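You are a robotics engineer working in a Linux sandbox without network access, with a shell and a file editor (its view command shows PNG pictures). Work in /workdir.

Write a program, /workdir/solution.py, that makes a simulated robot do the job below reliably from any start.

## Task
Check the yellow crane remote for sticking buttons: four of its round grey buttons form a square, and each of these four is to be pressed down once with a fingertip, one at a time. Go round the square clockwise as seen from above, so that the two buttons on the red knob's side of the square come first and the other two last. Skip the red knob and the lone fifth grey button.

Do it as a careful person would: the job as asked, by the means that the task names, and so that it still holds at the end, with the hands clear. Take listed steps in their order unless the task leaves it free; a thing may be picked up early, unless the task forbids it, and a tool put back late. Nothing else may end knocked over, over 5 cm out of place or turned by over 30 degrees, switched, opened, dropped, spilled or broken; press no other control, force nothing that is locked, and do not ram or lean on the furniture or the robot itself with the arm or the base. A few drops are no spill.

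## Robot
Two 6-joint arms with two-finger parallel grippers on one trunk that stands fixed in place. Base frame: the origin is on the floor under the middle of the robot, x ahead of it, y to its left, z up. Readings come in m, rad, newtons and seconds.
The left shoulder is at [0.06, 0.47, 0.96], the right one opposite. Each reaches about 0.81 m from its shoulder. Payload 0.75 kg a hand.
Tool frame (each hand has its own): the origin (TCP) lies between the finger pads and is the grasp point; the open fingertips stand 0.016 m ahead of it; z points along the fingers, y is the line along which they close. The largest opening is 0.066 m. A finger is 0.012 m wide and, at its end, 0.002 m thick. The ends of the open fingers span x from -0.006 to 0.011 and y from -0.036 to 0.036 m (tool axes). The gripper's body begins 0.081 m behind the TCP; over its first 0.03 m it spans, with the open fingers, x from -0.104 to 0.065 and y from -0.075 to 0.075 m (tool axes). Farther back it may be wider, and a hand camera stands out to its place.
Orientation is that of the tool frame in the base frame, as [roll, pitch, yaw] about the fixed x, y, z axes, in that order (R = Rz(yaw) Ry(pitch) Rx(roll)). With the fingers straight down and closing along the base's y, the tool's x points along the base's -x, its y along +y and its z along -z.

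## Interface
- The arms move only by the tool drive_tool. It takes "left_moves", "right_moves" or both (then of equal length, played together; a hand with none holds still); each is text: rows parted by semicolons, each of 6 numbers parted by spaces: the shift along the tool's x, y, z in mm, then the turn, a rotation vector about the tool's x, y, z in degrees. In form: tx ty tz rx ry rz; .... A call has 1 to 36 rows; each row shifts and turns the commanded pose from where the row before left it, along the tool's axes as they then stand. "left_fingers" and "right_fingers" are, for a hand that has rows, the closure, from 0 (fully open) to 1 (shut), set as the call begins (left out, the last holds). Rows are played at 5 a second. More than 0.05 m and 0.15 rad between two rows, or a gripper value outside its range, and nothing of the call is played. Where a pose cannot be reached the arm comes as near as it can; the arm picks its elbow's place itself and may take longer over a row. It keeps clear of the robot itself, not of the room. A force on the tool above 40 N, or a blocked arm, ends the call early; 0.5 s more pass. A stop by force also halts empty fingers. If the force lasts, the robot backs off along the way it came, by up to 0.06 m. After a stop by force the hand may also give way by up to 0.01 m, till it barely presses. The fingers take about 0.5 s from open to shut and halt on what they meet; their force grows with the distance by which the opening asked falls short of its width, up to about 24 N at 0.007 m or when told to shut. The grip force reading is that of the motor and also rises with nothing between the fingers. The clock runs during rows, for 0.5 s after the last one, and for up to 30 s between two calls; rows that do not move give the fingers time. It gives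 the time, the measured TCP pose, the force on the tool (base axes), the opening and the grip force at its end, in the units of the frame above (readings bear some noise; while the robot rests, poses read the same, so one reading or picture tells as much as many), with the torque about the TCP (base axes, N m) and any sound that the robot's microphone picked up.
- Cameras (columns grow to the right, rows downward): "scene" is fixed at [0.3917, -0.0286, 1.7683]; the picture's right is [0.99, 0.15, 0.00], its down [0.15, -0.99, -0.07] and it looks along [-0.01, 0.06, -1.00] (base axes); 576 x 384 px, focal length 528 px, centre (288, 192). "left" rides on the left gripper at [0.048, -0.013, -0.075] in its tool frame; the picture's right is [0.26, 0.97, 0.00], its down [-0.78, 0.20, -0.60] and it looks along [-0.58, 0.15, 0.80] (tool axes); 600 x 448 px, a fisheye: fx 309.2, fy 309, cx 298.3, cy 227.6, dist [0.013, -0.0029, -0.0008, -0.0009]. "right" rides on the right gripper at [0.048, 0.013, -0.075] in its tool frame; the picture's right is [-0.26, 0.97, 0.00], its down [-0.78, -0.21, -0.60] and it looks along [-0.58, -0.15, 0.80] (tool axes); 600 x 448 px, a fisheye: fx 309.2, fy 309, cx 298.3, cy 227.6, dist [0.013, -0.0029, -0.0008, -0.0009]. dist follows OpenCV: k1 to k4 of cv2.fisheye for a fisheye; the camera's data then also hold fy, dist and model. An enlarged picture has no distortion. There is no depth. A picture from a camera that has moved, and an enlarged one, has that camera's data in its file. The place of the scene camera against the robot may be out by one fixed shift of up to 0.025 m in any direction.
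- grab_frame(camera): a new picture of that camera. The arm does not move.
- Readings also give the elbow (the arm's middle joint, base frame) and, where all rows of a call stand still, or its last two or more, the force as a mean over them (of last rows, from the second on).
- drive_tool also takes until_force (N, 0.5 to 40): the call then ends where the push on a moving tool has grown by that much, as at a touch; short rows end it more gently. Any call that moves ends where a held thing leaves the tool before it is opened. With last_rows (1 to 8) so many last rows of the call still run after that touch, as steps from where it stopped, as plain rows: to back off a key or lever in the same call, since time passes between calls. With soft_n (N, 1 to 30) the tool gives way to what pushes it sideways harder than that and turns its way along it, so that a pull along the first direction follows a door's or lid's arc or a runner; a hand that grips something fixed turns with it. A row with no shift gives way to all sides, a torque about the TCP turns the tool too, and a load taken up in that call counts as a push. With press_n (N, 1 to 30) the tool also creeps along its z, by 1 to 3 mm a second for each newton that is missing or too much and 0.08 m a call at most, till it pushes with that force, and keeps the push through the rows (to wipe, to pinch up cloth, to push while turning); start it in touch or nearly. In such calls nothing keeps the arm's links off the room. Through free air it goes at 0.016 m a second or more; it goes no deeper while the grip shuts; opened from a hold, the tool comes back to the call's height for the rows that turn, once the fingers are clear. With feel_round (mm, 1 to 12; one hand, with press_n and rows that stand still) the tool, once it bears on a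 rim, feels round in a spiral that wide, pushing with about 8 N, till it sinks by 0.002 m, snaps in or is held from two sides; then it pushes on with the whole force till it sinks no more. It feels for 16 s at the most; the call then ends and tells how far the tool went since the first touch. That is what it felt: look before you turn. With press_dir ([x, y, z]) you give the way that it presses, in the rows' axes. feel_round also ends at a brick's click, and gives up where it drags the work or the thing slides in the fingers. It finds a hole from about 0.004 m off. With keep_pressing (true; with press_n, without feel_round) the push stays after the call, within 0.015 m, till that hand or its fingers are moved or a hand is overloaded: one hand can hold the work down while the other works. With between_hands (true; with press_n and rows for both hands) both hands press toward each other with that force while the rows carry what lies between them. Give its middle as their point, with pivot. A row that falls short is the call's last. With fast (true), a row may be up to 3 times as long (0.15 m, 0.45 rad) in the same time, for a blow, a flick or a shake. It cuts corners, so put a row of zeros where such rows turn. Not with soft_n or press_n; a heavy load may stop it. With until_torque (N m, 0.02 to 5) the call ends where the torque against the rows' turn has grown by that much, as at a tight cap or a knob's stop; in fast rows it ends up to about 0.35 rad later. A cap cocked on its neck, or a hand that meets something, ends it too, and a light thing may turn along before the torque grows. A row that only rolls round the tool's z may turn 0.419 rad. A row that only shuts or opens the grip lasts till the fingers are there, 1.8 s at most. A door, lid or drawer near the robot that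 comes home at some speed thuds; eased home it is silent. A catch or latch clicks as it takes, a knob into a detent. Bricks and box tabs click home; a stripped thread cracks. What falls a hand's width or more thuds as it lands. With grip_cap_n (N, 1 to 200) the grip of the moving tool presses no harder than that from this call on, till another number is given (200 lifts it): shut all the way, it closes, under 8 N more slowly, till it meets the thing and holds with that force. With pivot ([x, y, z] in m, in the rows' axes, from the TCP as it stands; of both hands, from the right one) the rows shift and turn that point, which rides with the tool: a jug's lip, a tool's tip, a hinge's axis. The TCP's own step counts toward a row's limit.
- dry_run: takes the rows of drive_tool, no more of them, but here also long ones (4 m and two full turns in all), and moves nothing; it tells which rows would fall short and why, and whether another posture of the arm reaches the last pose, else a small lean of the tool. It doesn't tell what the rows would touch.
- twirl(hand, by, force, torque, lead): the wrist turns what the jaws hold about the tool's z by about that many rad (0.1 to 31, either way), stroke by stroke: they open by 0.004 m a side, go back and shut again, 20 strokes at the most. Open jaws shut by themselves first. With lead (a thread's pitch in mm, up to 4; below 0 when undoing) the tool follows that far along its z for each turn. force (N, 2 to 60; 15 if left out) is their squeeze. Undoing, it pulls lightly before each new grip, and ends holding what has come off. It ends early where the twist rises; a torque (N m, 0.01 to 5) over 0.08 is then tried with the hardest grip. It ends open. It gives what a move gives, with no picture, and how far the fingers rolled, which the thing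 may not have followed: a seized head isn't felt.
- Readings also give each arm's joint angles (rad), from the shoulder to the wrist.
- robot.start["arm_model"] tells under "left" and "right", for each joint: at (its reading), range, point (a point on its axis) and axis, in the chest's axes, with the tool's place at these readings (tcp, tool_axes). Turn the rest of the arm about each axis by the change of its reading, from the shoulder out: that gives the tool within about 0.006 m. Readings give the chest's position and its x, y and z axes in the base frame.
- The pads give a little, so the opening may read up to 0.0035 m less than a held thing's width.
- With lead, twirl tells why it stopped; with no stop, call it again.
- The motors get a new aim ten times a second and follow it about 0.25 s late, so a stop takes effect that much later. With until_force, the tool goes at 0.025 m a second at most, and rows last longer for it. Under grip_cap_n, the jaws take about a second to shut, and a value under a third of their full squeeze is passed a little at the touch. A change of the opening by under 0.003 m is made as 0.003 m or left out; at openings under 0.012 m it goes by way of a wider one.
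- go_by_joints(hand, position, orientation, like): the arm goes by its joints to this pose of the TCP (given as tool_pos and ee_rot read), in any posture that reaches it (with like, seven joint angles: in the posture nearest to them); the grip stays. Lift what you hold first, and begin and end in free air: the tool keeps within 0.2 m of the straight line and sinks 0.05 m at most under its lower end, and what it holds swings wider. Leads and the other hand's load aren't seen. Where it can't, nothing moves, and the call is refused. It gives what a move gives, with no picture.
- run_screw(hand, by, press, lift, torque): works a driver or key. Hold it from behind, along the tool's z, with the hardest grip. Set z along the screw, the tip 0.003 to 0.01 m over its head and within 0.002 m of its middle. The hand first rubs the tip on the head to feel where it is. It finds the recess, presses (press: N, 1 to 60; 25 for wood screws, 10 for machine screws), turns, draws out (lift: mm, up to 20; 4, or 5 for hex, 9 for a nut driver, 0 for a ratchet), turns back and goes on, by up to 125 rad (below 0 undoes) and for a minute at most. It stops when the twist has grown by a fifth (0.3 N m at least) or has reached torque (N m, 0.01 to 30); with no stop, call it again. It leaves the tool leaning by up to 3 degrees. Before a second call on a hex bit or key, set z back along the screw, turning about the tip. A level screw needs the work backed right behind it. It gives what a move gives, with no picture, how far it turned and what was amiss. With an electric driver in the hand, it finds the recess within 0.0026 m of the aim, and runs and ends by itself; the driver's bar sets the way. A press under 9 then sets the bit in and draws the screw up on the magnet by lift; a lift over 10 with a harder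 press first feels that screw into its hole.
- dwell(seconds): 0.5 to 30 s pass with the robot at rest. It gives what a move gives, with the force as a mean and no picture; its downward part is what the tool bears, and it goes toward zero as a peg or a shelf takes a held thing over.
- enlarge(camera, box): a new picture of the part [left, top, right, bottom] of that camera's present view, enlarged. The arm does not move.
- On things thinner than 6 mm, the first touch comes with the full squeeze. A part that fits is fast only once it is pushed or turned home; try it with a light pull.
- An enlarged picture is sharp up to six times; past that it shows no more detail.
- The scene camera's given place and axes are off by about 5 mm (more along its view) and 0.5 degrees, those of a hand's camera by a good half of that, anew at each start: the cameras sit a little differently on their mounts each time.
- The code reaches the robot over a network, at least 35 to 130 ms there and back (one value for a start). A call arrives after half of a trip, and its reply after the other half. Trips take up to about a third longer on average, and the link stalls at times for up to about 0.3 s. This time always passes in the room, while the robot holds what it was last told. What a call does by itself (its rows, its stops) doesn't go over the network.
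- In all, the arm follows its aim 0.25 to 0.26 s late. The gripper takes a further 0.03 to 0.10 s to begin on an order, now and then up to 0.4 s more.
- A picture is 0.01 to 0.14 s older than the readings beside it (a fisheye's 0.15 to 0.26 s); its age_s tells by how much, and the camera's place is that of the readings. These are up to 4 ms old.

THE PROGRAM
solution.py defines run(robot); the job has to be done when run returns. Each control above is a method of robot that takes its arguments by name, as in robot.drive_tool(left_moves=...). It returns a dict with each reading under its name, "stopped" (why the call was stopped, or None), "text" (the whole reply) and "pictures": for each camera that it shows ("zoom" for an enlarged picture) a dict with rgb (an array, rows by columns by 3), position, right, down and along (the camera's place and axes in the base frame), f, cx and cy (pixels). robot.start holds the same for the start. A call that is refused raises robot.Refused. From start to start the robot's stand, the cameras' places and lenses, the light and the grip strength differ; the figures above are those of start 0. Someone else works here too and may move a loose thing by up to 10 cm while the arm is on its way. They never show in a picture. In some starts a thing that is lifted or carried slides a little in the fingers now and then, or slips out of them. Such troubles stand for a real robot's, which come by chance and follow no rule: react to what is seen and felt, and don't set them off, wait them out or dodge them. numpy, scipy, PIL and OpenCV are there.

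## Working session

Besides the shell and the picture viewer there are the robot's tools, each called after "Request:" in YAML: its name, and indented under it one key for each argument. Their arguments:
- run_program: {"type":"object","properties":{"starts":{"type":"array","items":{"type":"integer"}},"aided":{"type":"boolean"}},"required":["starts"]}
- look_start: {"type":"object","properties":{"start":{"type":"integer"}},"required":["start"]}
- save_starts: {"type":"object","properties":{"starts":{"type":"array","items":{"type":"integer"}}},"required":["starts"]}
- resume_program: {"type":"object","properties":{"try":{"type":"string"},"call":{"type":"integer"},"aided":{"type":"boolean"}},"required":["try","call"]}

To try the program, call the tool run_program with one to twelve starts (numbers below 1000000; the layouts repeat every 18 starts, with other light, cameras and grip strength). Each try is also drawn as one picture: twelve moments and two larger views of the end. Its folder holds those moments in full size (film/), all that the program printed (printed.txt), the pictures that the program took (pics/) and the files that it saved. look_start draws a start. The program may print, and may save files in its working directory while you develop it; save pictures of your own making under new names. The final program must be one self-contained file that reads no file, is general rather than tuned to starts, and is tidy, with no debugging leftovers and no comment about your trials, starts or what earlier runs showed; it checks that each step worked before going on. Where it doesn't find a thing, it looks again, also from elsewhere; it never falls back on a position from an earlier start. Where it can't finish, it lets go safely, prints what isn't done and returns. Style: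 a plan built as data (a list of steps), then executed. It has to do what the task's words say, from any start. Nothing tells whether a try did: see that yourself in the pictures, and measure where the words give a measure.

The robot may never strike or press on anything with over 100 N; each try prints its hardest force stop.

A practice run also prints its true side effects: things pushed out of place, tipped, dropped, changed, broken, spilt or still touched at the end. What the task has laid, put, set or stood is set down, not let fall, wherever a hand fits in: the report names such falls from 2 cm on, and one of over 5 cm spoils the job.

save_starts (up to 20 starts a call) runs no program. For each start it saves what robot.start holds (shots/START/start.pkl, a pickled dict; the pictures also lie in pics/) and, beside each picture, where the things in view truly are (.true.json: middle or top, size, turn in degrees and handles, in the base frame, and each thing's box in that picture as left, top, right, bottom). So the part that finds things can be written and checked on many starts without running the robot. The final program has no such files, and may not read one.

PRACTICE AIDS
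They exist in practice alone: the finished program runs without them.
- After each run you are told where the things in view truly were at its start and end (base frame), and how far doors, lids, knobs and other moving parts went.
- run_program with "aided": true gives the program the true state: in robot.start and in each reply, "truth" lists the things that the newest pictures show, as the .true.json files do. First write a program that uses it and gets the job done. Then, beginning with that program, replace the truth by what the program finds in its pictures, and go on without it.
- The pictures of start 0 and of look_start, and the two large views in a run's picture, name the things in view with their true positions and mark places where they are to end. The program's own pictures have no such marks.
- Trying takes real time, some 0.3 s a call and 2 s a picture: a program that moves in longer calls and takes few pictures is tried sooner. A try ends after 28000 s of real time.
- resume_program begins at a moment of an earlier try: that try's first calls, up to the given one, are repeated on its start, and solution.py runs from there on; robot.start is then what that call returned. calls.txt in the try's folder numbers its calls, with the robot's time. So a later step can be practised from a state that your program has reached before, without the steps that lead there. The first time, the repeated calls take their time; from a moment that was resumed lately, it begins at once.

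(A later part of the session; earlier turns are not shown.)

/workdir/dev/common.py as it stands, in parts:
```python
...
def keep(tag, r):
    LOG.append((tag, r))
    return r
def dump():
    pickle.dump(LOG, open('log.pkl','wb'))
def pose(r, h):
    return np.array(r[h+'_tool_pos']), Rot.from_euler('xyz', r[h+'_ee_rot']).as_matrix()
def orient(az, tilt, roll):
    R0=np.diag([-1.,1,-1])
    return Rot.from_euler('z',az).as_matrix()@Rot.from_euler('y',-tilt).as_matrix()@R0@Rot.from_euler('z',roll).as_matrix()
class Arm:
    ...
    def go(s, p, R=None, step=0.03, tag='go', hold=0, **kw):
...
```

```bash
cd /workdir; ls -R runs/002_start0; cat runs/002_start0/printed.txt | head -5 | cut -c1-400; cat runs/002_start0/calls.txt | cut -c1-200
```

```text
runs/002_start0:
calls.txt
film
film.png
log.pkl
pics
printed.txt
solution.py

runs/002_start0/film:
00_0s.png
01_0s.png
02_4s.png
03_4s.png
04_4s.png
05_13s.png
06_13s.png
07_18s.png
08_18s.png
09_18s.png
10_20s.png
11_20s.png

runs/002_start0/pics:
000_left.json
000_left.png
000_right.json
000_right.png
000_scene.json
000_scene.png
002_left.json
002_left.png
004_left.json
004_left.png
005_scene.json
005_scene.png
007_left.json
007_left.png
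008_right.json
008_right.png
010_left.json
010_left.png
011_right.json
011_right.png
014_left.json
014_left.png
015_right.json
015_right.png
017_left.json
017_left.png
018_right.json
018_right.png
021_left.json
021_left.png
022_right.json
022_right.png
dict_keys(['crane remote up button', 'crane remote down button', 'crane remote right button', 'crane remote left button', 'crane remote horn button', 'crane remote stop switch', 'thread tape', 'paper towel', 'M16 x 30 hex bolt', 'crane remote', 'beam clamp', 'adjustable spanner', 'green screwdriver', 'gas hose', 'steel rod', 'grey screwdriver'])
view t 2.4 cmd [0.4784 0.0351 1.1413] err mm [-1.3893  1.7799 -0.0806] rot [0.41 0.42 0.11] F [-17.1, 17.1, -12.4] stop None []
time: 2.4
left_tool_pos: [0.477, 0.0369, 1.1412]
left_ee_rot: [3.142, 0.653, 2.339]
1 2.4 s drive_tool
2 2.4 s grab_frame
3 4.2 s drive_tool
4 4.3 s grab_frame
5 4.3 s grab_frame
6 6.7 s drive_tool
7 6.8 s grab_frame
8 6.8 s grab_frame
9 9.2 s drive_tool
10 9.2 s grab_frame
11 9.3 s grab_frame
12 13.1 s drive_tool
13 13.1 s grab_frame
14 13.2 s grab_frame
15 15.6 s drive_tool
16 15.6 s grab_frame
17 15.7 s grab_frame
18 18.2 s drive_tool
19 18.3 s grab_frame
20 18.3 s grab_frame
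21 19.7 s drive_tool
```

View /workdir/runs/002_start0/film.png

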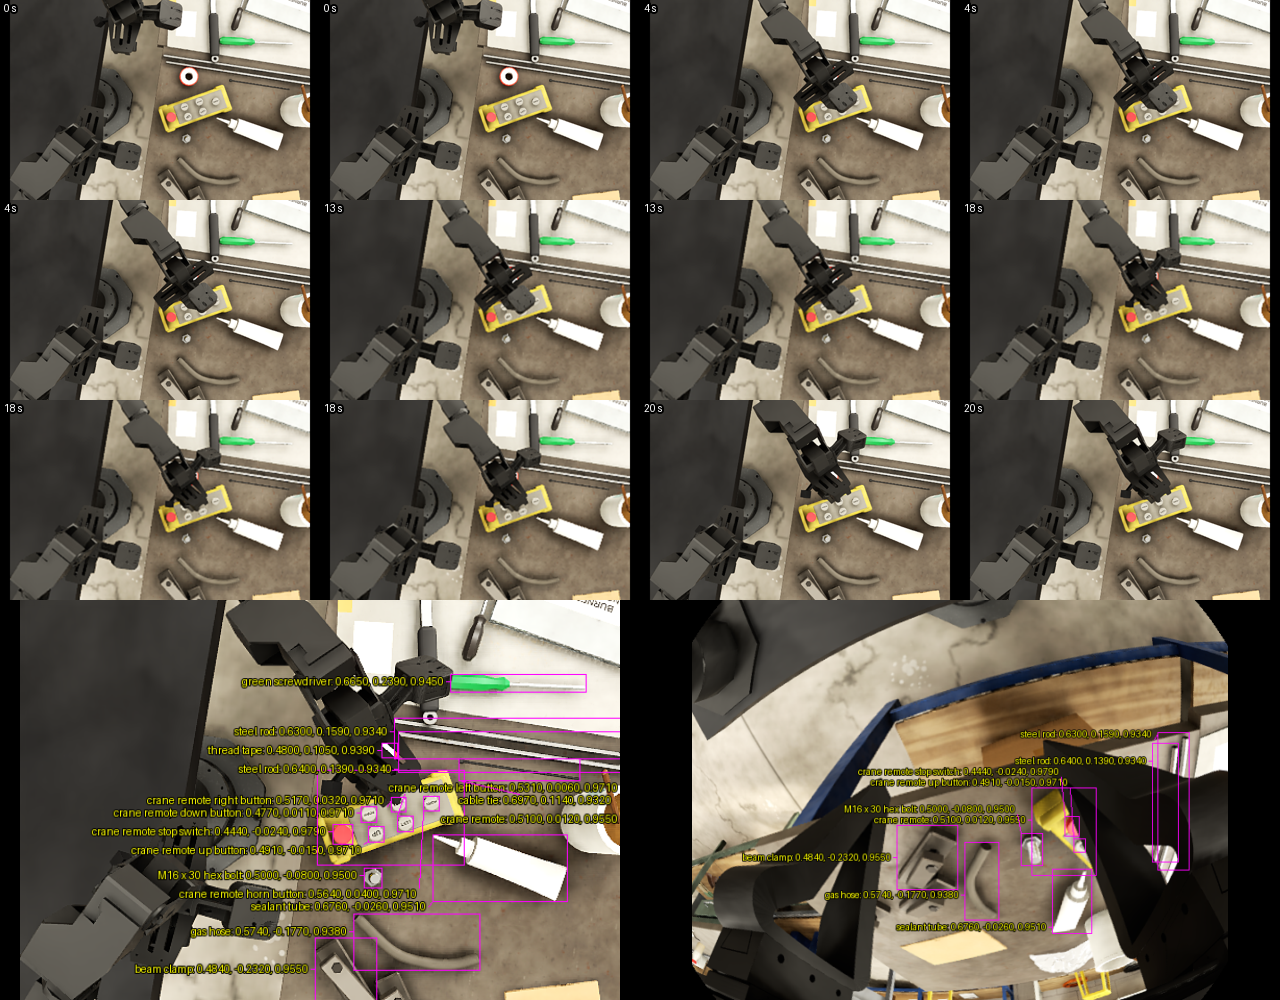

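```bash
cd /workdir; cat > dev/mont.py <<'EOF'
import sys,cv2,numpy as np,os
def mont(files,out,cols=3,size=None):
    ims=[]
    for f in files:
        im=cv2.imread(f) if isinstance(f,str) else f
        if size is None: size=im.shape[1::-1]
        im=cv2.resize(im,size)
        if isinstance(f,str): cv2.putText(im,os.path.basename(f)[:-4],(5,20),0,0.6,(0,255,0),2)
        ims.append(im)
    while len(ims)%cols: ims.append(np.zeros_like(ims[0]))
    cv2.imwrite(out,np.vstack([np.hstack(ims[i:i+cols]) for i in range(0,len(ims),cols)]))
if __name__=='__main__':
    mont(sys.argv[3:],sys.argv[1],int(sys.argv[2]))
EOF
python3 dev/mont.py dev/a.png 3 runs/002_start0/pics/0{02,04,07,10,14,17,21}_left.png runs/002_start0/pics/0{08,15}_right.png
```

```text
(no output)
```

View /workdir/dev/a.png

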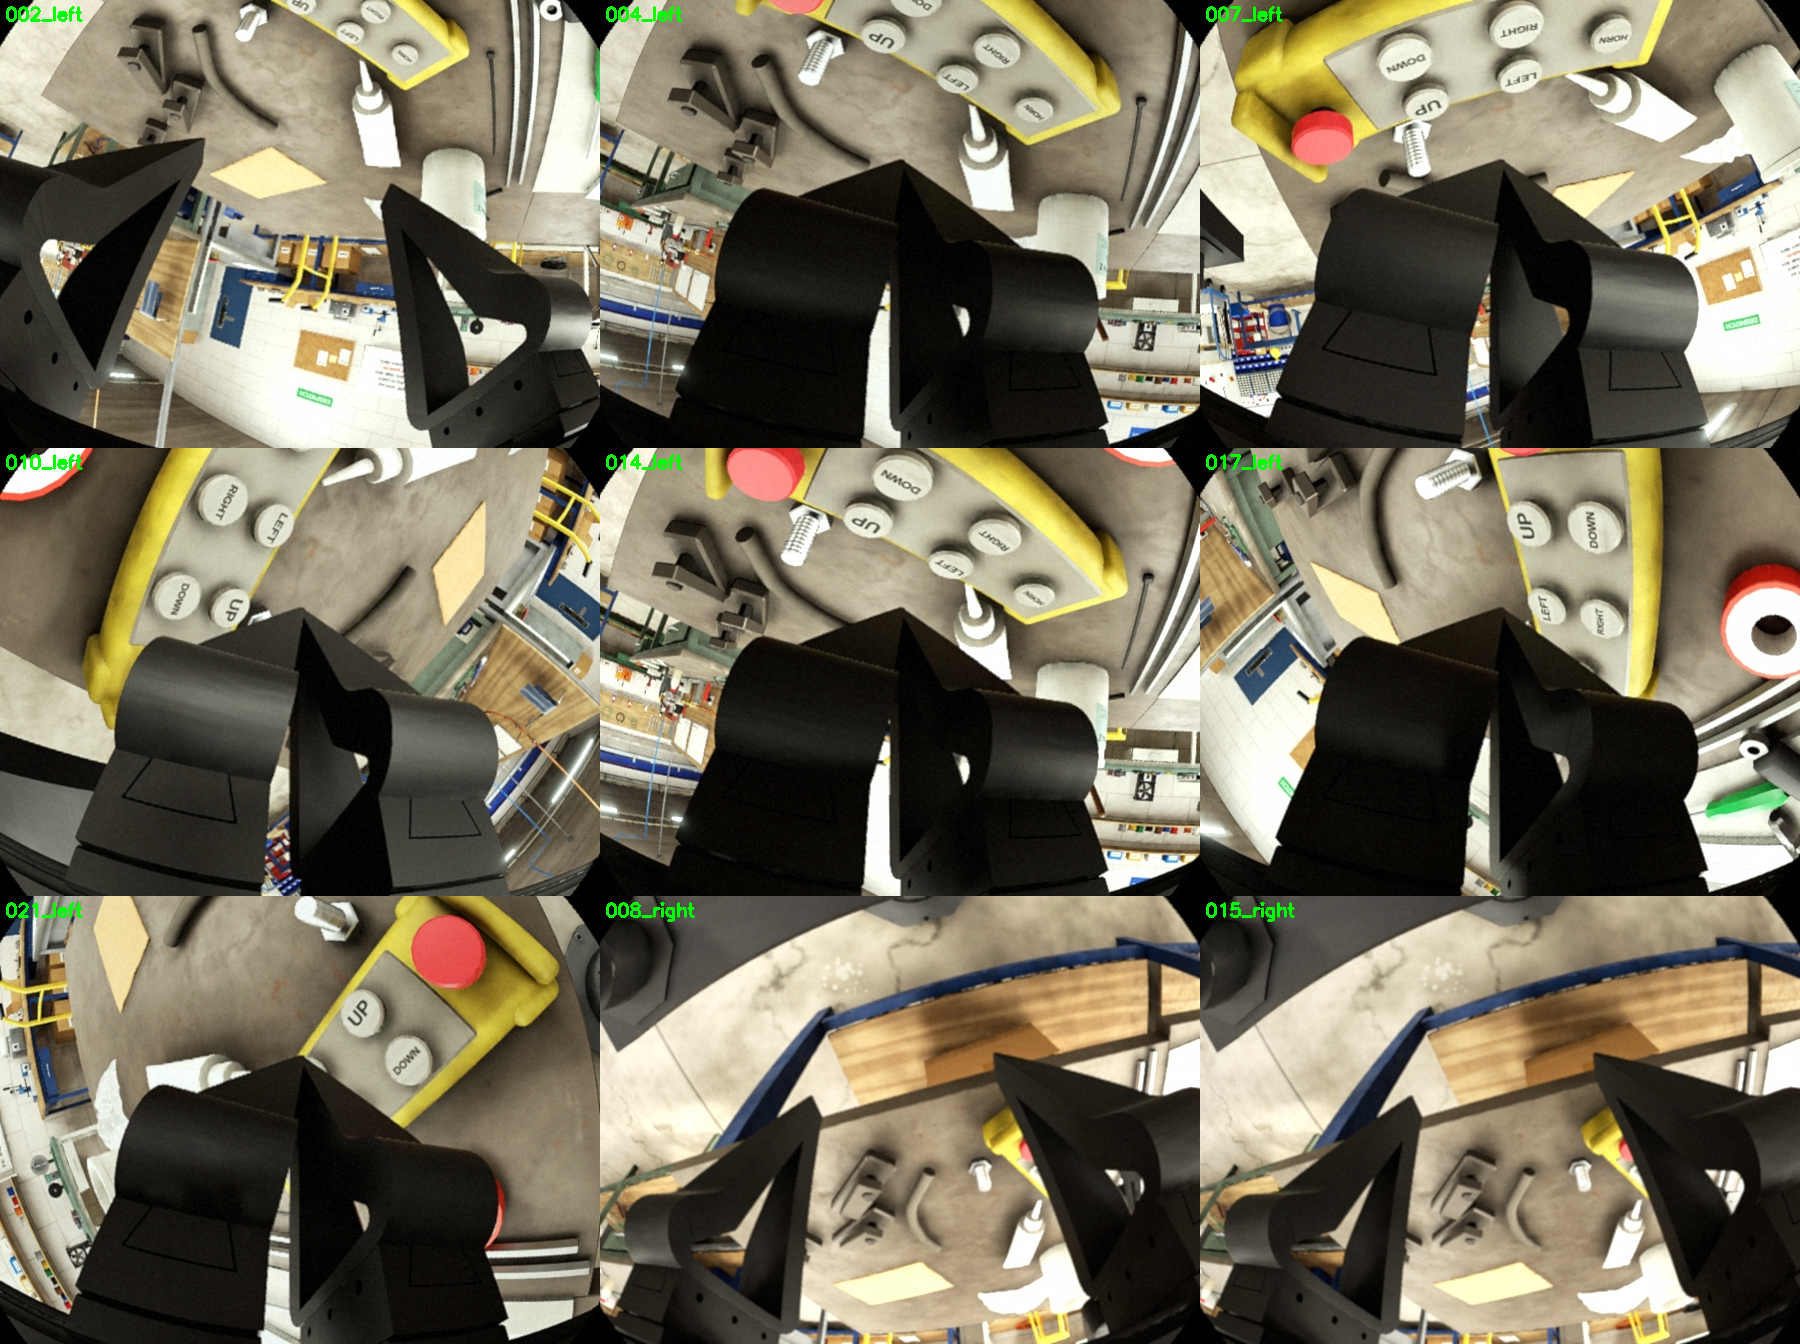

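```bash
cd /workdir; cat > dev/geo.py <<'EOF'
import numpy as np, cv2, pickle
from scipy.spatial.transform import Rotation as Rot
np.set_printoptions(precision=4, suppress=True, linewidth=200)
def axes(p): 
    M=np.array([p['right'],p['down'],p['along']],float).T
    u,_,vt=np.linalg.svd(M); return u@vt
def projc(p,c):
    c=np.asarray(c,float)
    if p.get('model')=='fisheye':
        r=np.hypot(c[...,0],c[...,1])+1e-12; th=np.arctan2(r,c[...,2]); k=p['dist']
        d=th*(1+k[0]*th**2+k[1]*th**4+k[2]*th**6+k[3]*th**8)/r
    else: d=1/c[...,2]
    return np.stack([p['cx']+p['f']*d*c[...,0],p['cy']+p.get('fy',p['f'])*d*c[...,1]],-1)
def proj(p,X): return projc(p,(np.asarray(X)-p['position'])@axes(p))
EOF
cat > dev/o1.py <<'EOF'
import sys; sys.path.insert(0,'dev')
from geo import *; from mont import mont
L=pickle.load(open('runs/002_start0/log.pkl','rb'))
T={x['name']:x for x in L[0][1]['truth']}
ims=[]
for tag,r in L:
    if tag=='f' and 'left' in r['pictures']:
        p=r['pictures']['left']; im=p['rgb'][:,:,::-1].copy()
        for n,t in T.items():
            if 'handles' in t:
                a=np.linspace(0,6.28,30); c=np.array(t['handles'][0])+0.01*np.c_[np.cos(a),np.sin(a),0*a]
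                cv2.polylines(im,[np.int32(proj(p,c)*16)],True,(255,0,0),1,16,4)
        ims.append(im); print(list(r.keys()), p['age_s'])
mont(ims[1:],'dev/a.png',3)
print(L[2][1]['text'])
EOF
python3 dev/o1.py
```

```text
['stopped', 'text', 'taken', 'truth', 'pictures'] 0.228
['stopped', 'text', 'taken', 'truth', 'pictures'] 0.242
['stopped', 'text', 'taken', 'truth', 'pictures'] 0.219
['stopped', 'text', 'taken', 'truth', 'pictures'] 0.219
['stopped', 'text', 'taken', 'truth', 'pictures'] 0.215
['stopped', 'text', 'taken', 'truth', 'pictures'] 0.216
['stopped', 'text', 'taken', 'truth', 'pictures'] 0.233
taken
```

View /workdir/dev/a.png

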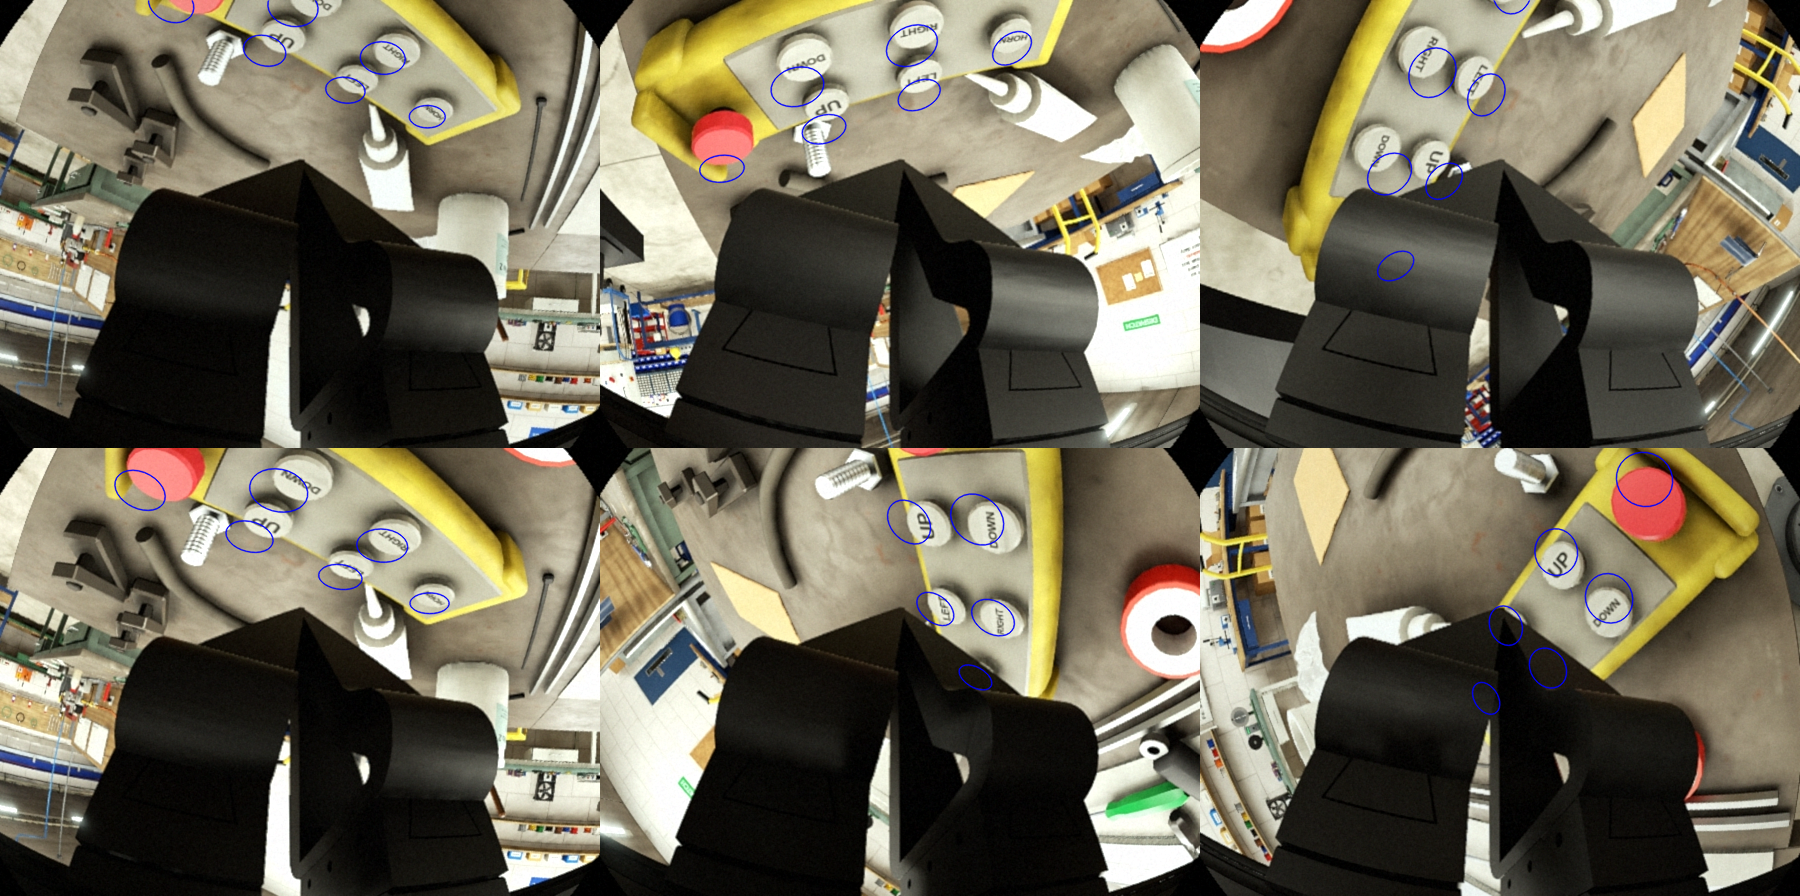

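```bash
cd /workdir; python3 -c "
import cv2,numpy as np
a=cv2.imread('runs/002_start0/pics/007_left.png')[0:200,20:470]
b=cv2.imread('runs/002_start0/pics/021_left.png')[0:240,280:580]
c=cv2.imread('runs/002_start0/pics/017_left.png')[0:240,280:480]
a=cv2.resize(a,None,fx=4,fy=4,interpolation=cv2.INTER_CUBIC)
b=cv2.resize(np.hstack([b,c]),(1800,864),interpolation=cv2.INTER_CUBIC)
cv2.imwrite('dev/a.png',np.vstack([a,b]))
"
```

```text
(no output)
```

View /workdir/dev/a.png

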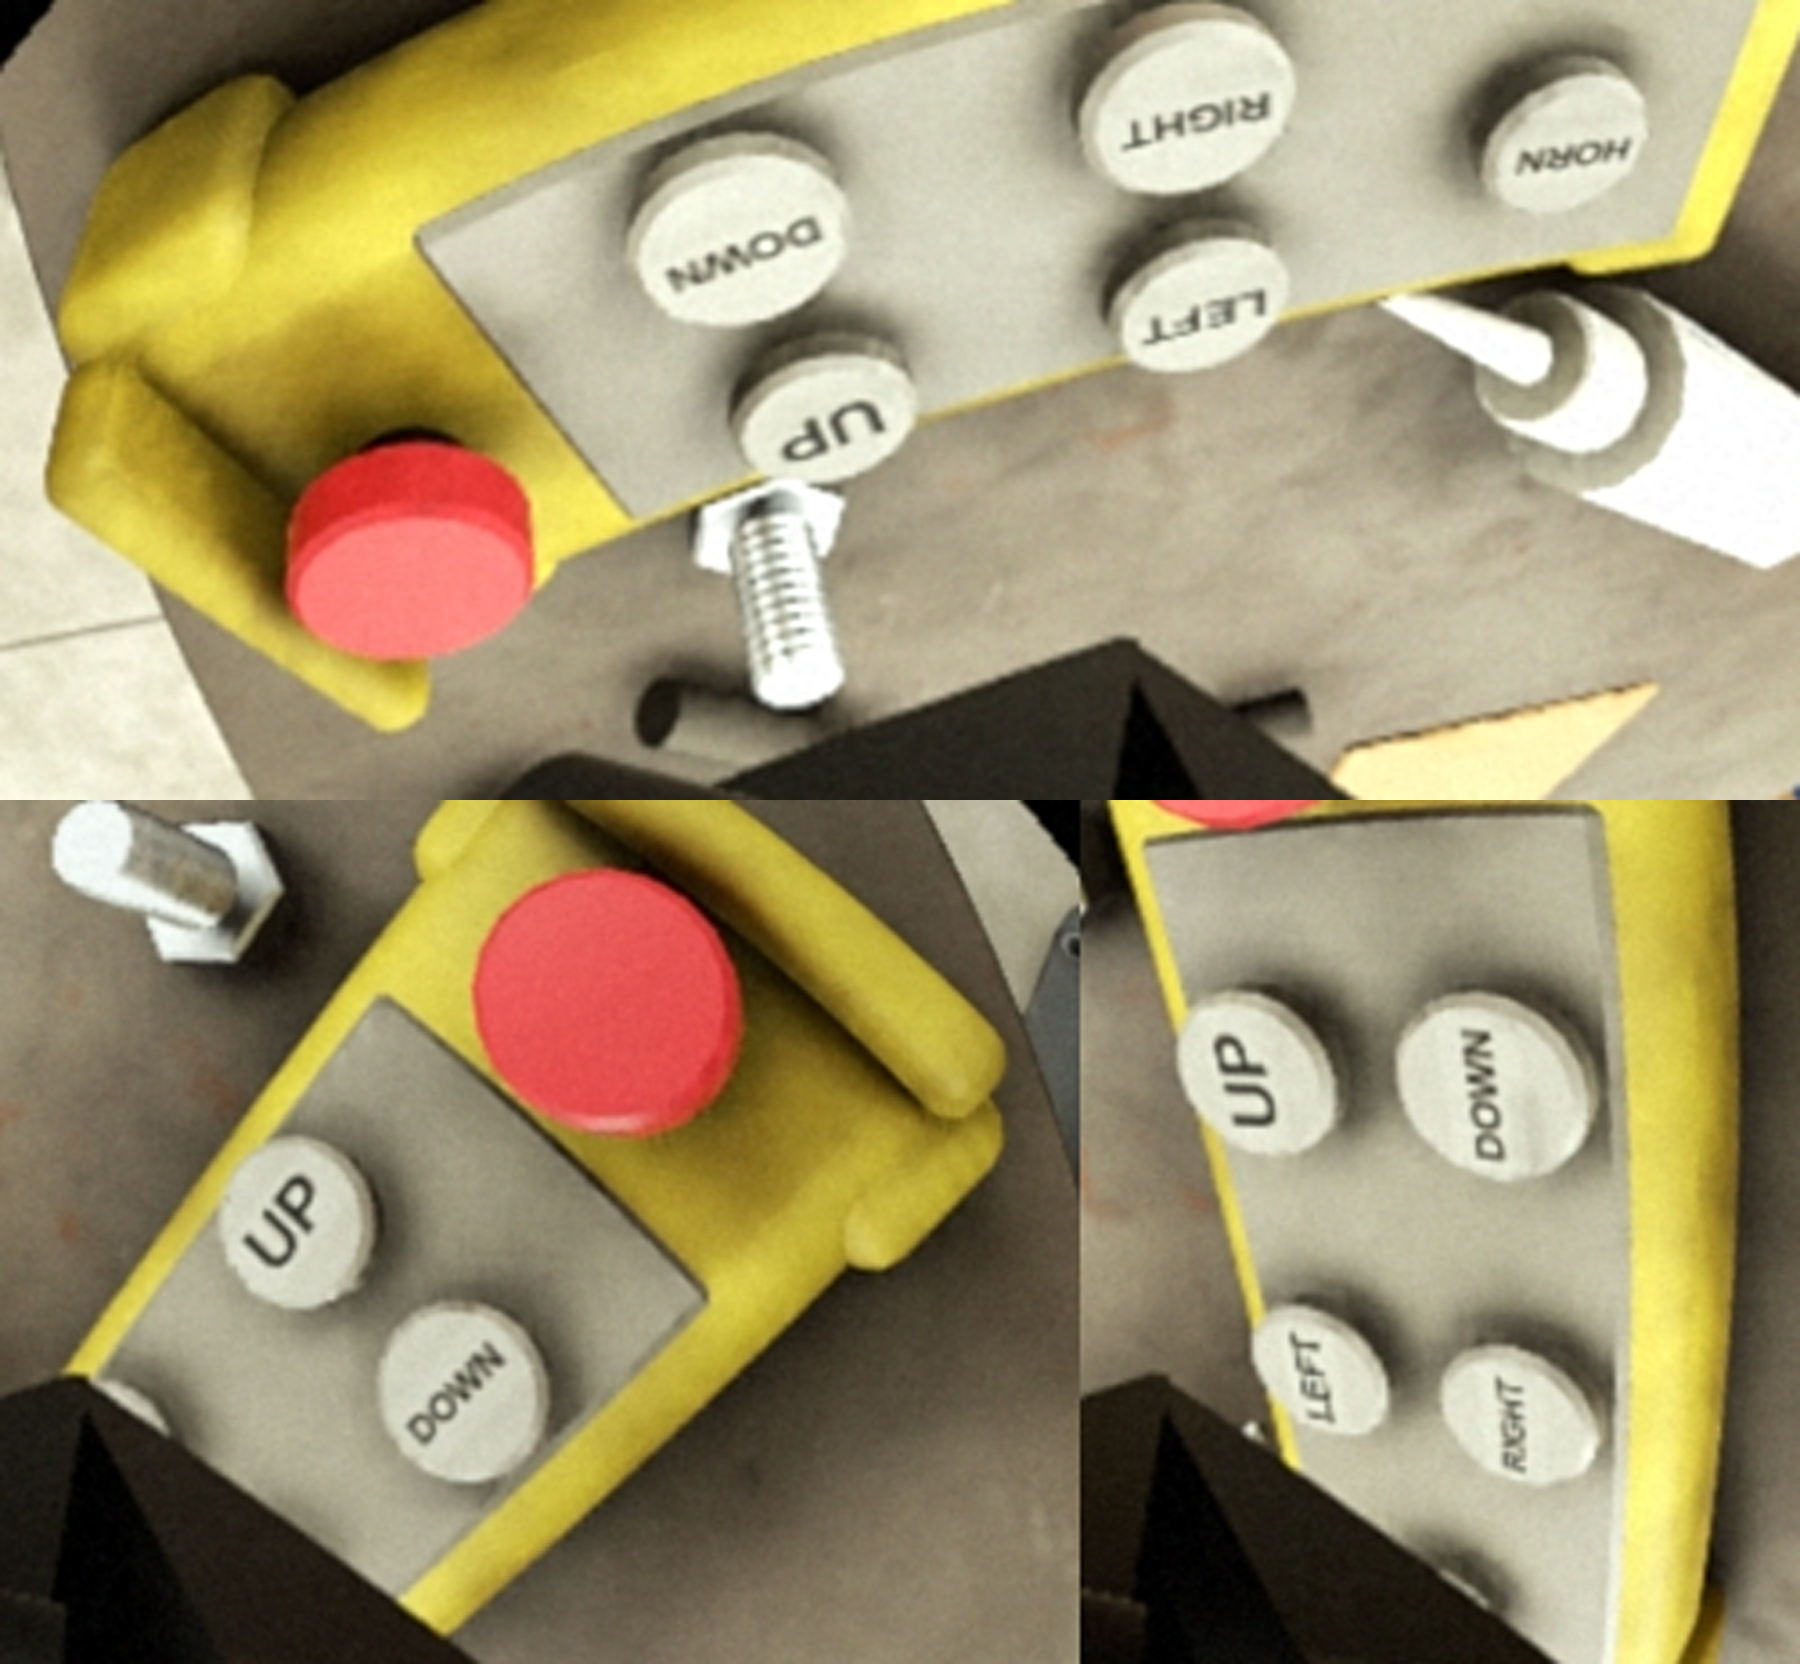

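```bash
cd /workdir; cat > dev/o2.py <<'EOF'
import sys; sys.path.insert(0,'dev')
from geo import *; from mont import mont
ims=[]
for s in range(18):
    d=pickle.load(open(f'shots/{s}/start.pkl','rb'))
    out=[]
    for h in ('left','right'):
        p=d['pictures'][h]
        R=Rot.from_euler('xyz',d[h+'_ee_rot']).as_matrix(); t=np.array(d[h+'_tool_pos'])
        out.append(((p['position']-t)@R*1000).round(1)); out.append((p['along']@R).round(3))
        if h=='left':
            im=p['rgb'][:,:,::-1].copy()
            im=cv2.resize((255*(im[115:235,150:450]/255.)**0.6).astype(np.uint8),None,fx=2,fy=2,interpolation=cv2.INTER_CUBIC)
            for y in (-0.033,0.033):
              for x in (0.006,0.011):
                q=proj(p,t+R@np.array([x,y,0.016])); cv2.circle(im,np.int32((q-[150,115])*2+0.5),2,(0,0,255),-1)
            cv2.putText(im,str(s),(5,20),0,0.7,(0,255,0),2)
            ims.append(im)
    print(s,*out)
mont(ims,'dev/a.png',3)
EOF
python3 dev/o2.py
```

```text
0 [ 48.9 -12.9 -74.5] [-0.577  0.153  0.802] [ 47.8  12.2 -75.2] [-0.577 -0.152  0.802]
1 [ 47.6 -12.1 -74.6] [-0.578  0.152  0.802] [ 48.9  13.3 -75. ] [-0.577 -0.153  0.802]
2 [ 47.7 -12.5 -74.4] [-0.578  0.152  0.802] [ 49.1  13.3 -75.1] [-0.578 -0.153  0.802]
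3 [ 47.7 -13.2 -74.3] [-0.575  0.153  0.803] [ 47.6  13.4 -74.8] [-0.575 -0.154  0.803]
4 [ 48.8 -13.1 -74.2] [-0.577  0.153  0.802] [ 47.4  12.2 -75.1] [-0.576 -0.153  0.803]
5 [ 49.6 -13.6 -72.9] [-0.578  0.154  0.802] [ 48.4  13.8 -75.1] [-0.578 -0.152  0.802]
6 [ 47.5 -13.1 -74.3] [-0.576  0.154  0.803] [ 47.9  13.6 -75. ] [-0.578 -0.15   0.803]
7 [ 48.1 -13.4 -74.3] [-0.577  0.151  0.803] [ 47.   12.9 -75.1] [-0.576 -0.155  0.803]
8 [ 47.7 -12.1 -74.4] [-0.577  0.152  0.803] [ 49.1  13.5 -75. ] [-0.577 -0.154  0.802]
9 [ 48.4 -13.1 -74.5] [-0.575  0.153  0.804] [ 47.9  12.3 -75. ] [-0.576 -0.152  0.803]
10 [ 47.8 -12.1 -74.5] [-0.576  0.151  0.804] [ 48.8  13.3 -75.2] [-0.576 -0.154  0.803]
11 [ 48.  -12.6 -74.8] [-0.576  0.153  0.803] [ 48.3  13.4 -74.8] [-0.576 -0.151  0.804]
12 [ 48.8 -13.4 -74.4] [-0.577  0.154  0.802] [ 47.4  12.  -74.9] [-0.577 -0.152  0.803]
13 [ 47.8 -12.1 -74.8] [-0.577  0.154  0.802] [ 49.   12.8 -75.1] [-0.577 -0.152  0.803]
14 [ 48.4 -13.2 -74.6] [-0.577  0.152  0.802] [ 47.4  12.5 -75.1] [-0.576 -0.152  0.803]
15 [ 48.4 -13.4 -74.5] [-0.577  0.153  0.803] [ 47.1  12.7 -75.2] [-0.577 -0.154  0.802]
16 [ 48.8 -12.9 -74.3] [-0.577  0.154  0.802] [ 48.1  11.8 -75. ] [-0.577 -0.153  0.802]
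17 [ 47.6 -12.  -74.5] [-0.577  0.152  0.802] [ 49.2  13.2 -75.2] [-0.577 -0.153  0.803]
```

View /workdir/dev/a.png

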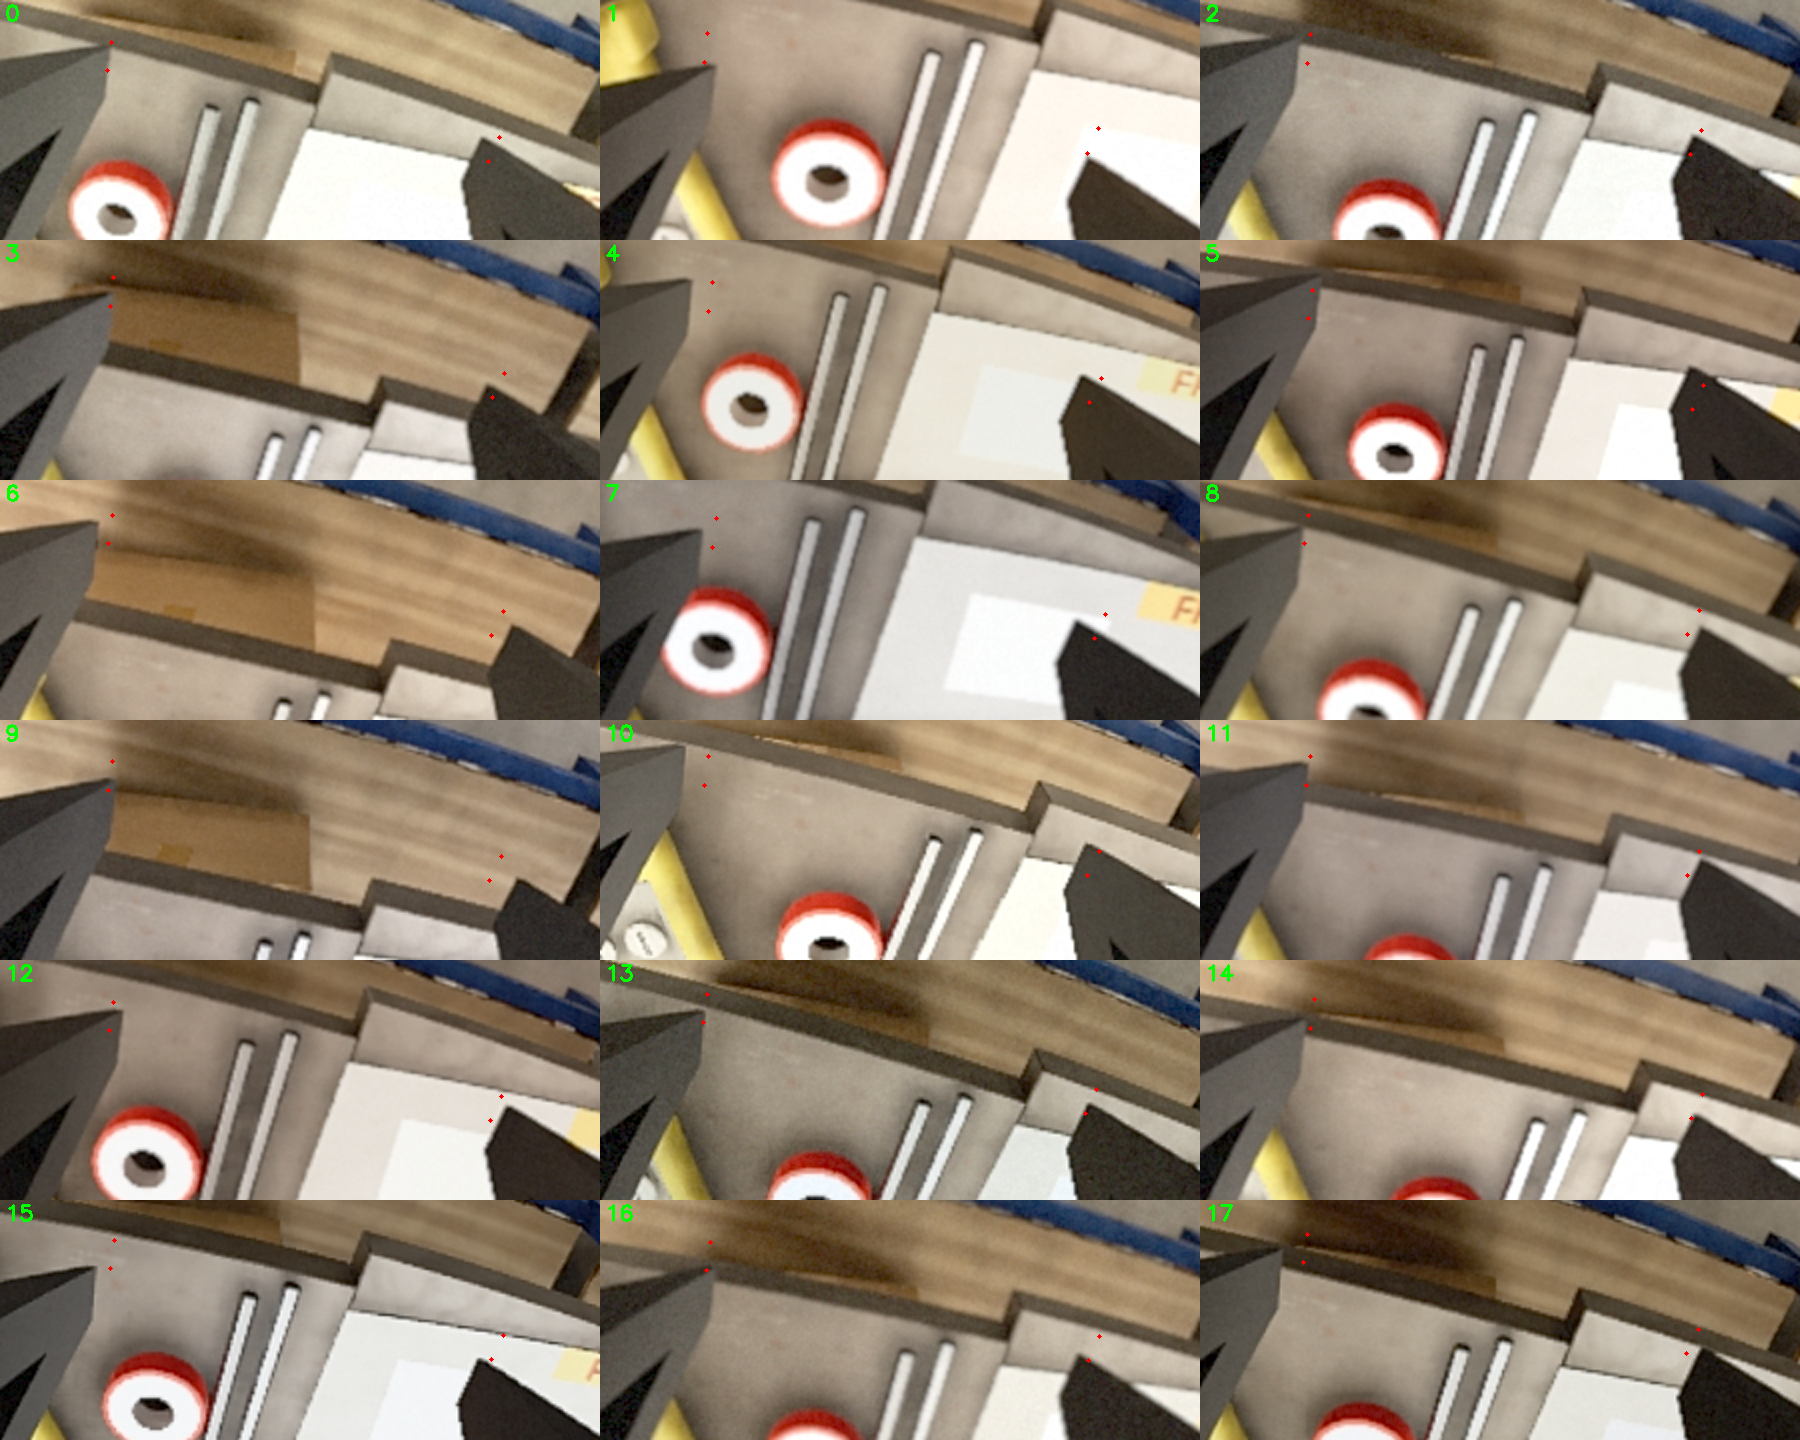

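```bash
cd /workdir; cat > dev/e2.py <<'EOF'
def run(robot):
    keep('start',robot.start)
    T={x['name']:x for x in robot.start['truth']}
    c=np.mean([T['crane remote %s button'%n]['handles'][0] for n in ('up','down','left','right')],0)
    x0,y0,x1,y1=T['crane remote']['box']
    keep('zoom',robot.enlarge(camera='scene',box=[x0-5,y0-5,x1+5,y1+5]))
    a=Arm(robot,'left')
    az=np.arctan2(c[1]-0.47,c[0]-0.06)
    def dw(s):
        r=keep('dwell',robot.dwell(seconds=s)); mp,mR=pose(r,'left'); r['cmd']=(a.p.copy(),a.R.copy())
        print('   dwell t',r['time'],'err',(mp-a.p)*1000,'F',r['left_force'],r.get('left_mean force'))
    try:
        R=orient(az,np.radians(36),0)
        f=np.array([np.cos(az),np.sin(az),0])
        tip=np.array([0.009,0,0.016])
        a.go(c+[0,0,0.12]-R@tip-0.03*f,R,tag='over')
        a.go(c+[0,0,0.06]-R@tip-0.03*f,R,tag='view')
        for k in range(4): dw(1)
        keep('f',robot.grab_frame(camera='left'))
        a.go(a.p,left_fingers=1.0,hold=4,tag='shut')
        keep('f',robot.grab_frame(camera='left'))
        a.go(c+[0,0,0.03]-R@tip,R,tag='hover')
        for k in range(4): dw(1)
        keep('f',robot.grab_frame(camera='left'))
        for d in ([0,0,0.005],[0,0,-0.005],[0.003,0,0],[-0.003,0,0],[0,0.003,0],[0,-0.003,0],[-0.014,0.026,0],[0.04,0.021,0],[0,0,0.02],[0,0,-0.02]):
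            a.go(a.p+d,tag=str(d),step=0.01)
            for k in range(3): dw(1)
            keep('f',robot.grab_frame(camera='left'))
    finally:
        dump()
EOF
cat dev/common.py dev/e2.py > solution.py
```

```text
(no output)
```

Request:
run_program:
  starts: [0,13]
  aided: true

```text
start 0: the program crashed; ended at 0 s after 0 calls; force stops 0; side effects: none; picture: runs/003_start0/film.png
truly, at the start (base frame, m): crane remote up button middle [0.491, -0.015, 0.971], slid to -0.0 (shut 0.0, open 0.004); crane remote down button middle [0.477, 0.011, 0.971], slid to -0.0 (shut 0.0, open 0.004); crane remote right button middle [0.517, 0.032, 0.971], slid to -0.0 (shut 0.0, open 0.004); crane remote left button middle [0.531, 0.006, 0.971], slid to -0.0 (shut 0.0, open 0.004); crane remote horn button middle [0.564, 0.04, 0.971], slid to -0.0 (shut 0.0, open 0.004); crane remote stop switch middle [0.444, -0.024, 0.979], turned to -0.0 degrees (shut 0.0, open 60.0); thread tape middle [0.48, 0.105, 0.939], turned 150.0 degrees; paper towel middle [0.449, 0.267, 0.934], its own corners [[0.482, 0.23, 0.934], [0.475, 0.309, 0.934], [0.416, 0.304, 0.934], [0.423, 0.225, 0.934]], 100% lying open; M16 x 30 hex bolt middle [0.5, -0.08, 0.95], turned 90.0 degrees; crane remote middle [0.51, 0.012, 0.955], turned -152.0 degrees; beam clamp middle [0.484, -0.232, 0.955], turned 131.0 degrees; adjustable spanner middle [0.526, 0.3, 0.944], turned 100.0 degrees; green screwdriver middle [0.665, 0.239, 0.945], turned 6.0 degrees; gas hose middle [0.574, -0.177, 0.938]; steel rod middle [0.63, 0.159, 0.934], turned -180.0 degrees; grey screwdriver middle [0.606, 0.341, 0.944], turned 80.0 degrees
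truly, at the end (base frame, m): crane remote up button middle [0.491, -0.015, 0.971], slid to -0.0 (shut 0.0, open 0.004); crane remote down button middle [0.477, 0.011, 0.971], slid to -0.0 (shut 0.0, open 0.004); crane remote right button middle [0.517, 0.032, 0.971], slid to -0.0 (shut 0.0, open 0.004); crane remote left button middle [0.531, 0.006, 0.971], slid to -0.0 (shut 0.0, open 0.004); crane remote horn button middle [0.564, 0.04, 0.971], slid to -0.0 (shut 0.0, open 0.004); crane remote stop switch middle [0.444, -0.024, 0.979], turned to -0.0 degrees (shut 0.0, open 60.0); thread tape middle [0.48, 0.105, 0.939], turned 150.0 degrees; paper towel middle [0.449, 0.267, 0.934], its own corners [[0.482, 0.23, 0.934], [0.475, 0.309, 0.934], [0.416, 0.304, 0.934], [0.423, 0.225, 0.934]], 100% lying open; M16 x 30 hex bolt middle [0.5, -0.08, 0.95], turned 90.0 degrees; crane remote middle [0.51, 0.012, 0.955], turned -152.0 degrees; beam clamp middle [0.484, -0.232, 0.955], turned 131.0 degrees; adjustable spanner middle [0.526, 0.3, 0.944], turned 100.0 degrees; green screwdriver middle [0.665, 0.239, 0.945], turned 6.0 degrees; gas hose middle [0.574, -0.177, 0.938]; steel rod middle [0.63, 0.159, 0.934], turned -180.0 degrees; grey screwdriver middle [0.606, 0.341, 0.944], turned 80.0 degrees
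truly, parts that move: crane remote up button slides from 0 (shut) to 4 (open) mm: -0 at the start, -0 to -0 on the way, -0 at the end; crane remote down button slides from 0 (shut) to 4 (open) mm: -0 at the start, -0 to -0 on the way, -0 at the end; crane remote right button slides from 0 (shut) to 4 (open) mm: -0 at the start, -0 to -0 on the way, -0 at the end; crane remote left button slides from 0 (shut) to 4 (open) mm: -0 at the start, -0 to -0 on the way, -0 at the end; crane remote horn button slides from 0 (shut) to 4 (open) mm: -0 at the start, -0 to -0 on the way, -0 at the end; crane remote stop switch turns from 0 (shut) to 60 (open) degrees: -0 at the start, -0 to -0 on the way, -0 at the end
Traceback (most recent call last):
  File "solution.py", line 38, in run
    x0,y0,x1,y1=T['crane remote']['box']
                ~~~~~~~~~~~~~~~~~^^^^^^^
KeyError: 'box'

start 13: the program crashed; ended at 0 s after 0 calls; force stops 0; side effects: none; picture: runs/003_start13/film.png
truly, at the start (base frame, m): crane remote up button middle [0.441, -0.015, 0.971], slid to -0.0 (shut 0.0, open 0.004); crane remote down button middle [0.427, 0.011, 0.971], slid to -0.0 (shut 0.0, open 0.004); crane remote right button middle [0.467, 0.032, 0.971], slid to -0.0 (shut 0.0, open 0.004); crane remote left button middle [0.481, 0.006, 0.971], slid to -0.0 (shut 0.0, open 0.004); crane remote horn button middle [0.514, 0.04, 0.971], slid to -0.0 (shut 0.0, open 0.004); crane remote stop switch middle [0.394, -0.024, 0.979], turned to -0.0 degrees (shut 0.0, open 60.0); thread tape middle [0.43, 0.105, 0.939], turned 150.0 degrees; M16 x 30 hex bolt middle [0.45, -0.08, 0.95], turned 90.0 degrees; crane remote middle [0.46, 0.012, 0.955], turned -152.0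 degrees; beam clamp middle [0.434, -0.232, 0.955], turned 131.0 degrees; paper towel middle [0.399, 0.267, 0.934], its own corners [[0.432, 0.23, 0.934], [0.425, 0.309, 0.934], [0.366, 0.304, 0.934], [0.373, 0.225, 0.934]], 100% lying open; gas hose middle [0.524, -0.177, 0.938]; adjustable spanner middle [0.476, 0.3, 0.944], turned 100.0 degrees; beam clamp middle [0.522, -0.27, 0.955], turned 123.0 degrees; steel rod middle [0.58, 0.159, 0.934], turned -180.0 degrees; green screwdriver middle [0.615, 0.239, 0.945], turned 6.0 degrees
truly, at the end (base frame, m): crane remote up button middle [0.441, -0.015, 0.971], slid to -0.0 (shut 0.0, open 0.004); crane remote down button middle [0.427, 0.011, 0.971], slid to -0.0 (shut 0.0, open 0.004); crane remote right button middle [0.467, 0.032, 0.971], slid to -0.0 (shut 0.0, open 0.004); crane remote left button middle [0.481, 0.006, 0.971], slid to -0.0 (shut 0.0, open 0.004); crane remote horn button middle [0.514, 0.04, 0.971], slid to -0.0 (shut 0.0, open 0.004); crane remote stop switch middle [0.394, -0.024, 0.979], turned to -0.0 degrees (shut 0.0, open 60.0); thread tape middle [0.43, 0.105, 0.939], turned 150.0 degrees; M16 x 30 hex bolt middle [0.45, -0.08, 0.95], turned 90.0 degrees; crane remote middle [0.46, 0.012, 0.955], turned -152.0 degrees; beam clamp middle [0.434, -0.232, 0.955], turned 131.0 degrees; paper towel middle [0.399, 0.267, 0.934], its own corners [[0.432, 0.23, 0.934], [0.425, 0.309, 0.934], [0.366, 0.304, 0.934], [0.373, 0.225, 0.934]], 100% lying open; gas hose middle [0.524, -0.177, 0.938]; adjustable spanner middle [0.476, 0.3, 0.944], turned 100.0 degrees; beam clamp middle [0.522, -0.27, 0.955], turned 123.0 degrees; steel rod middle [0.58, 0.159, 0.934], turned -180.0 degrees; green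 screwdriver middle [0.615, 0.239, 0.945], turned 6.0 degrees
truly, parts that move: crane remote up button slides from 0 (shut) to 4 (open) mm: -0 at the start, -0 to -0 on the way, -0 at the end; crane remote down button slides from 0 (shut) to 4 (open) mm: -0 at the start, -0 to -0 on the way, -0 at the end; crane remote right button slides from 0 (shut) to 4 (open) mm: -0 at the start, -0 to -0 on the way, -0 at the end; crane remote left button slides from 0 (shut) to 4 (open) mm: -0 at the start, -0 to -0 on the way, -0 at the end; crane remote horn button slides from 0 (shut) to 4 (open) mm: -0 at the start, -0 to -0 on the way, -0 at the end; crane remote stop switch turns from 0 (shut) to 60 (open) degrees: -0 at the start, -0 to -0 on the way, -0 at the end
Traceback (most recent call last):
  File "solution.py", line 38, in run
    x0,y0,x1,y1=T['crane remote']['box']
                ~~~~~~~~~~~~~~~~~^^^^^^^
KeyError: 'box'
```

```bash
cd /workdir; python3 - <<'EOF'
s=open('dev/e2.py').read()
s=s.replace("""    x0,y0,x1,y1=T['crane remote']['box']
    keep('zoom',robot.enlarge(camera='scene',box=[x0-5,y0-5,x1+5,y1+5]))
""","""    p=robot.start['pictures']['scene']; d=c-p['position']
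    u=int(p['cx']+p['f']*(d@p['right'])/(d@p['along'])); v=int(p['cy']+p['f']*(d@p['down'])/(d@p['along']))
    keep('zoom',robot.enlarge(camera='scene',box=[max(0,u-80),max(0,v-80),min(576,u+80),min(384,v+80)]))
""")
open('dev/e2.py','w').write(s)
EOF
cat dev/common.py dev/e2.py > solution.py
```

```text
(no output)
```

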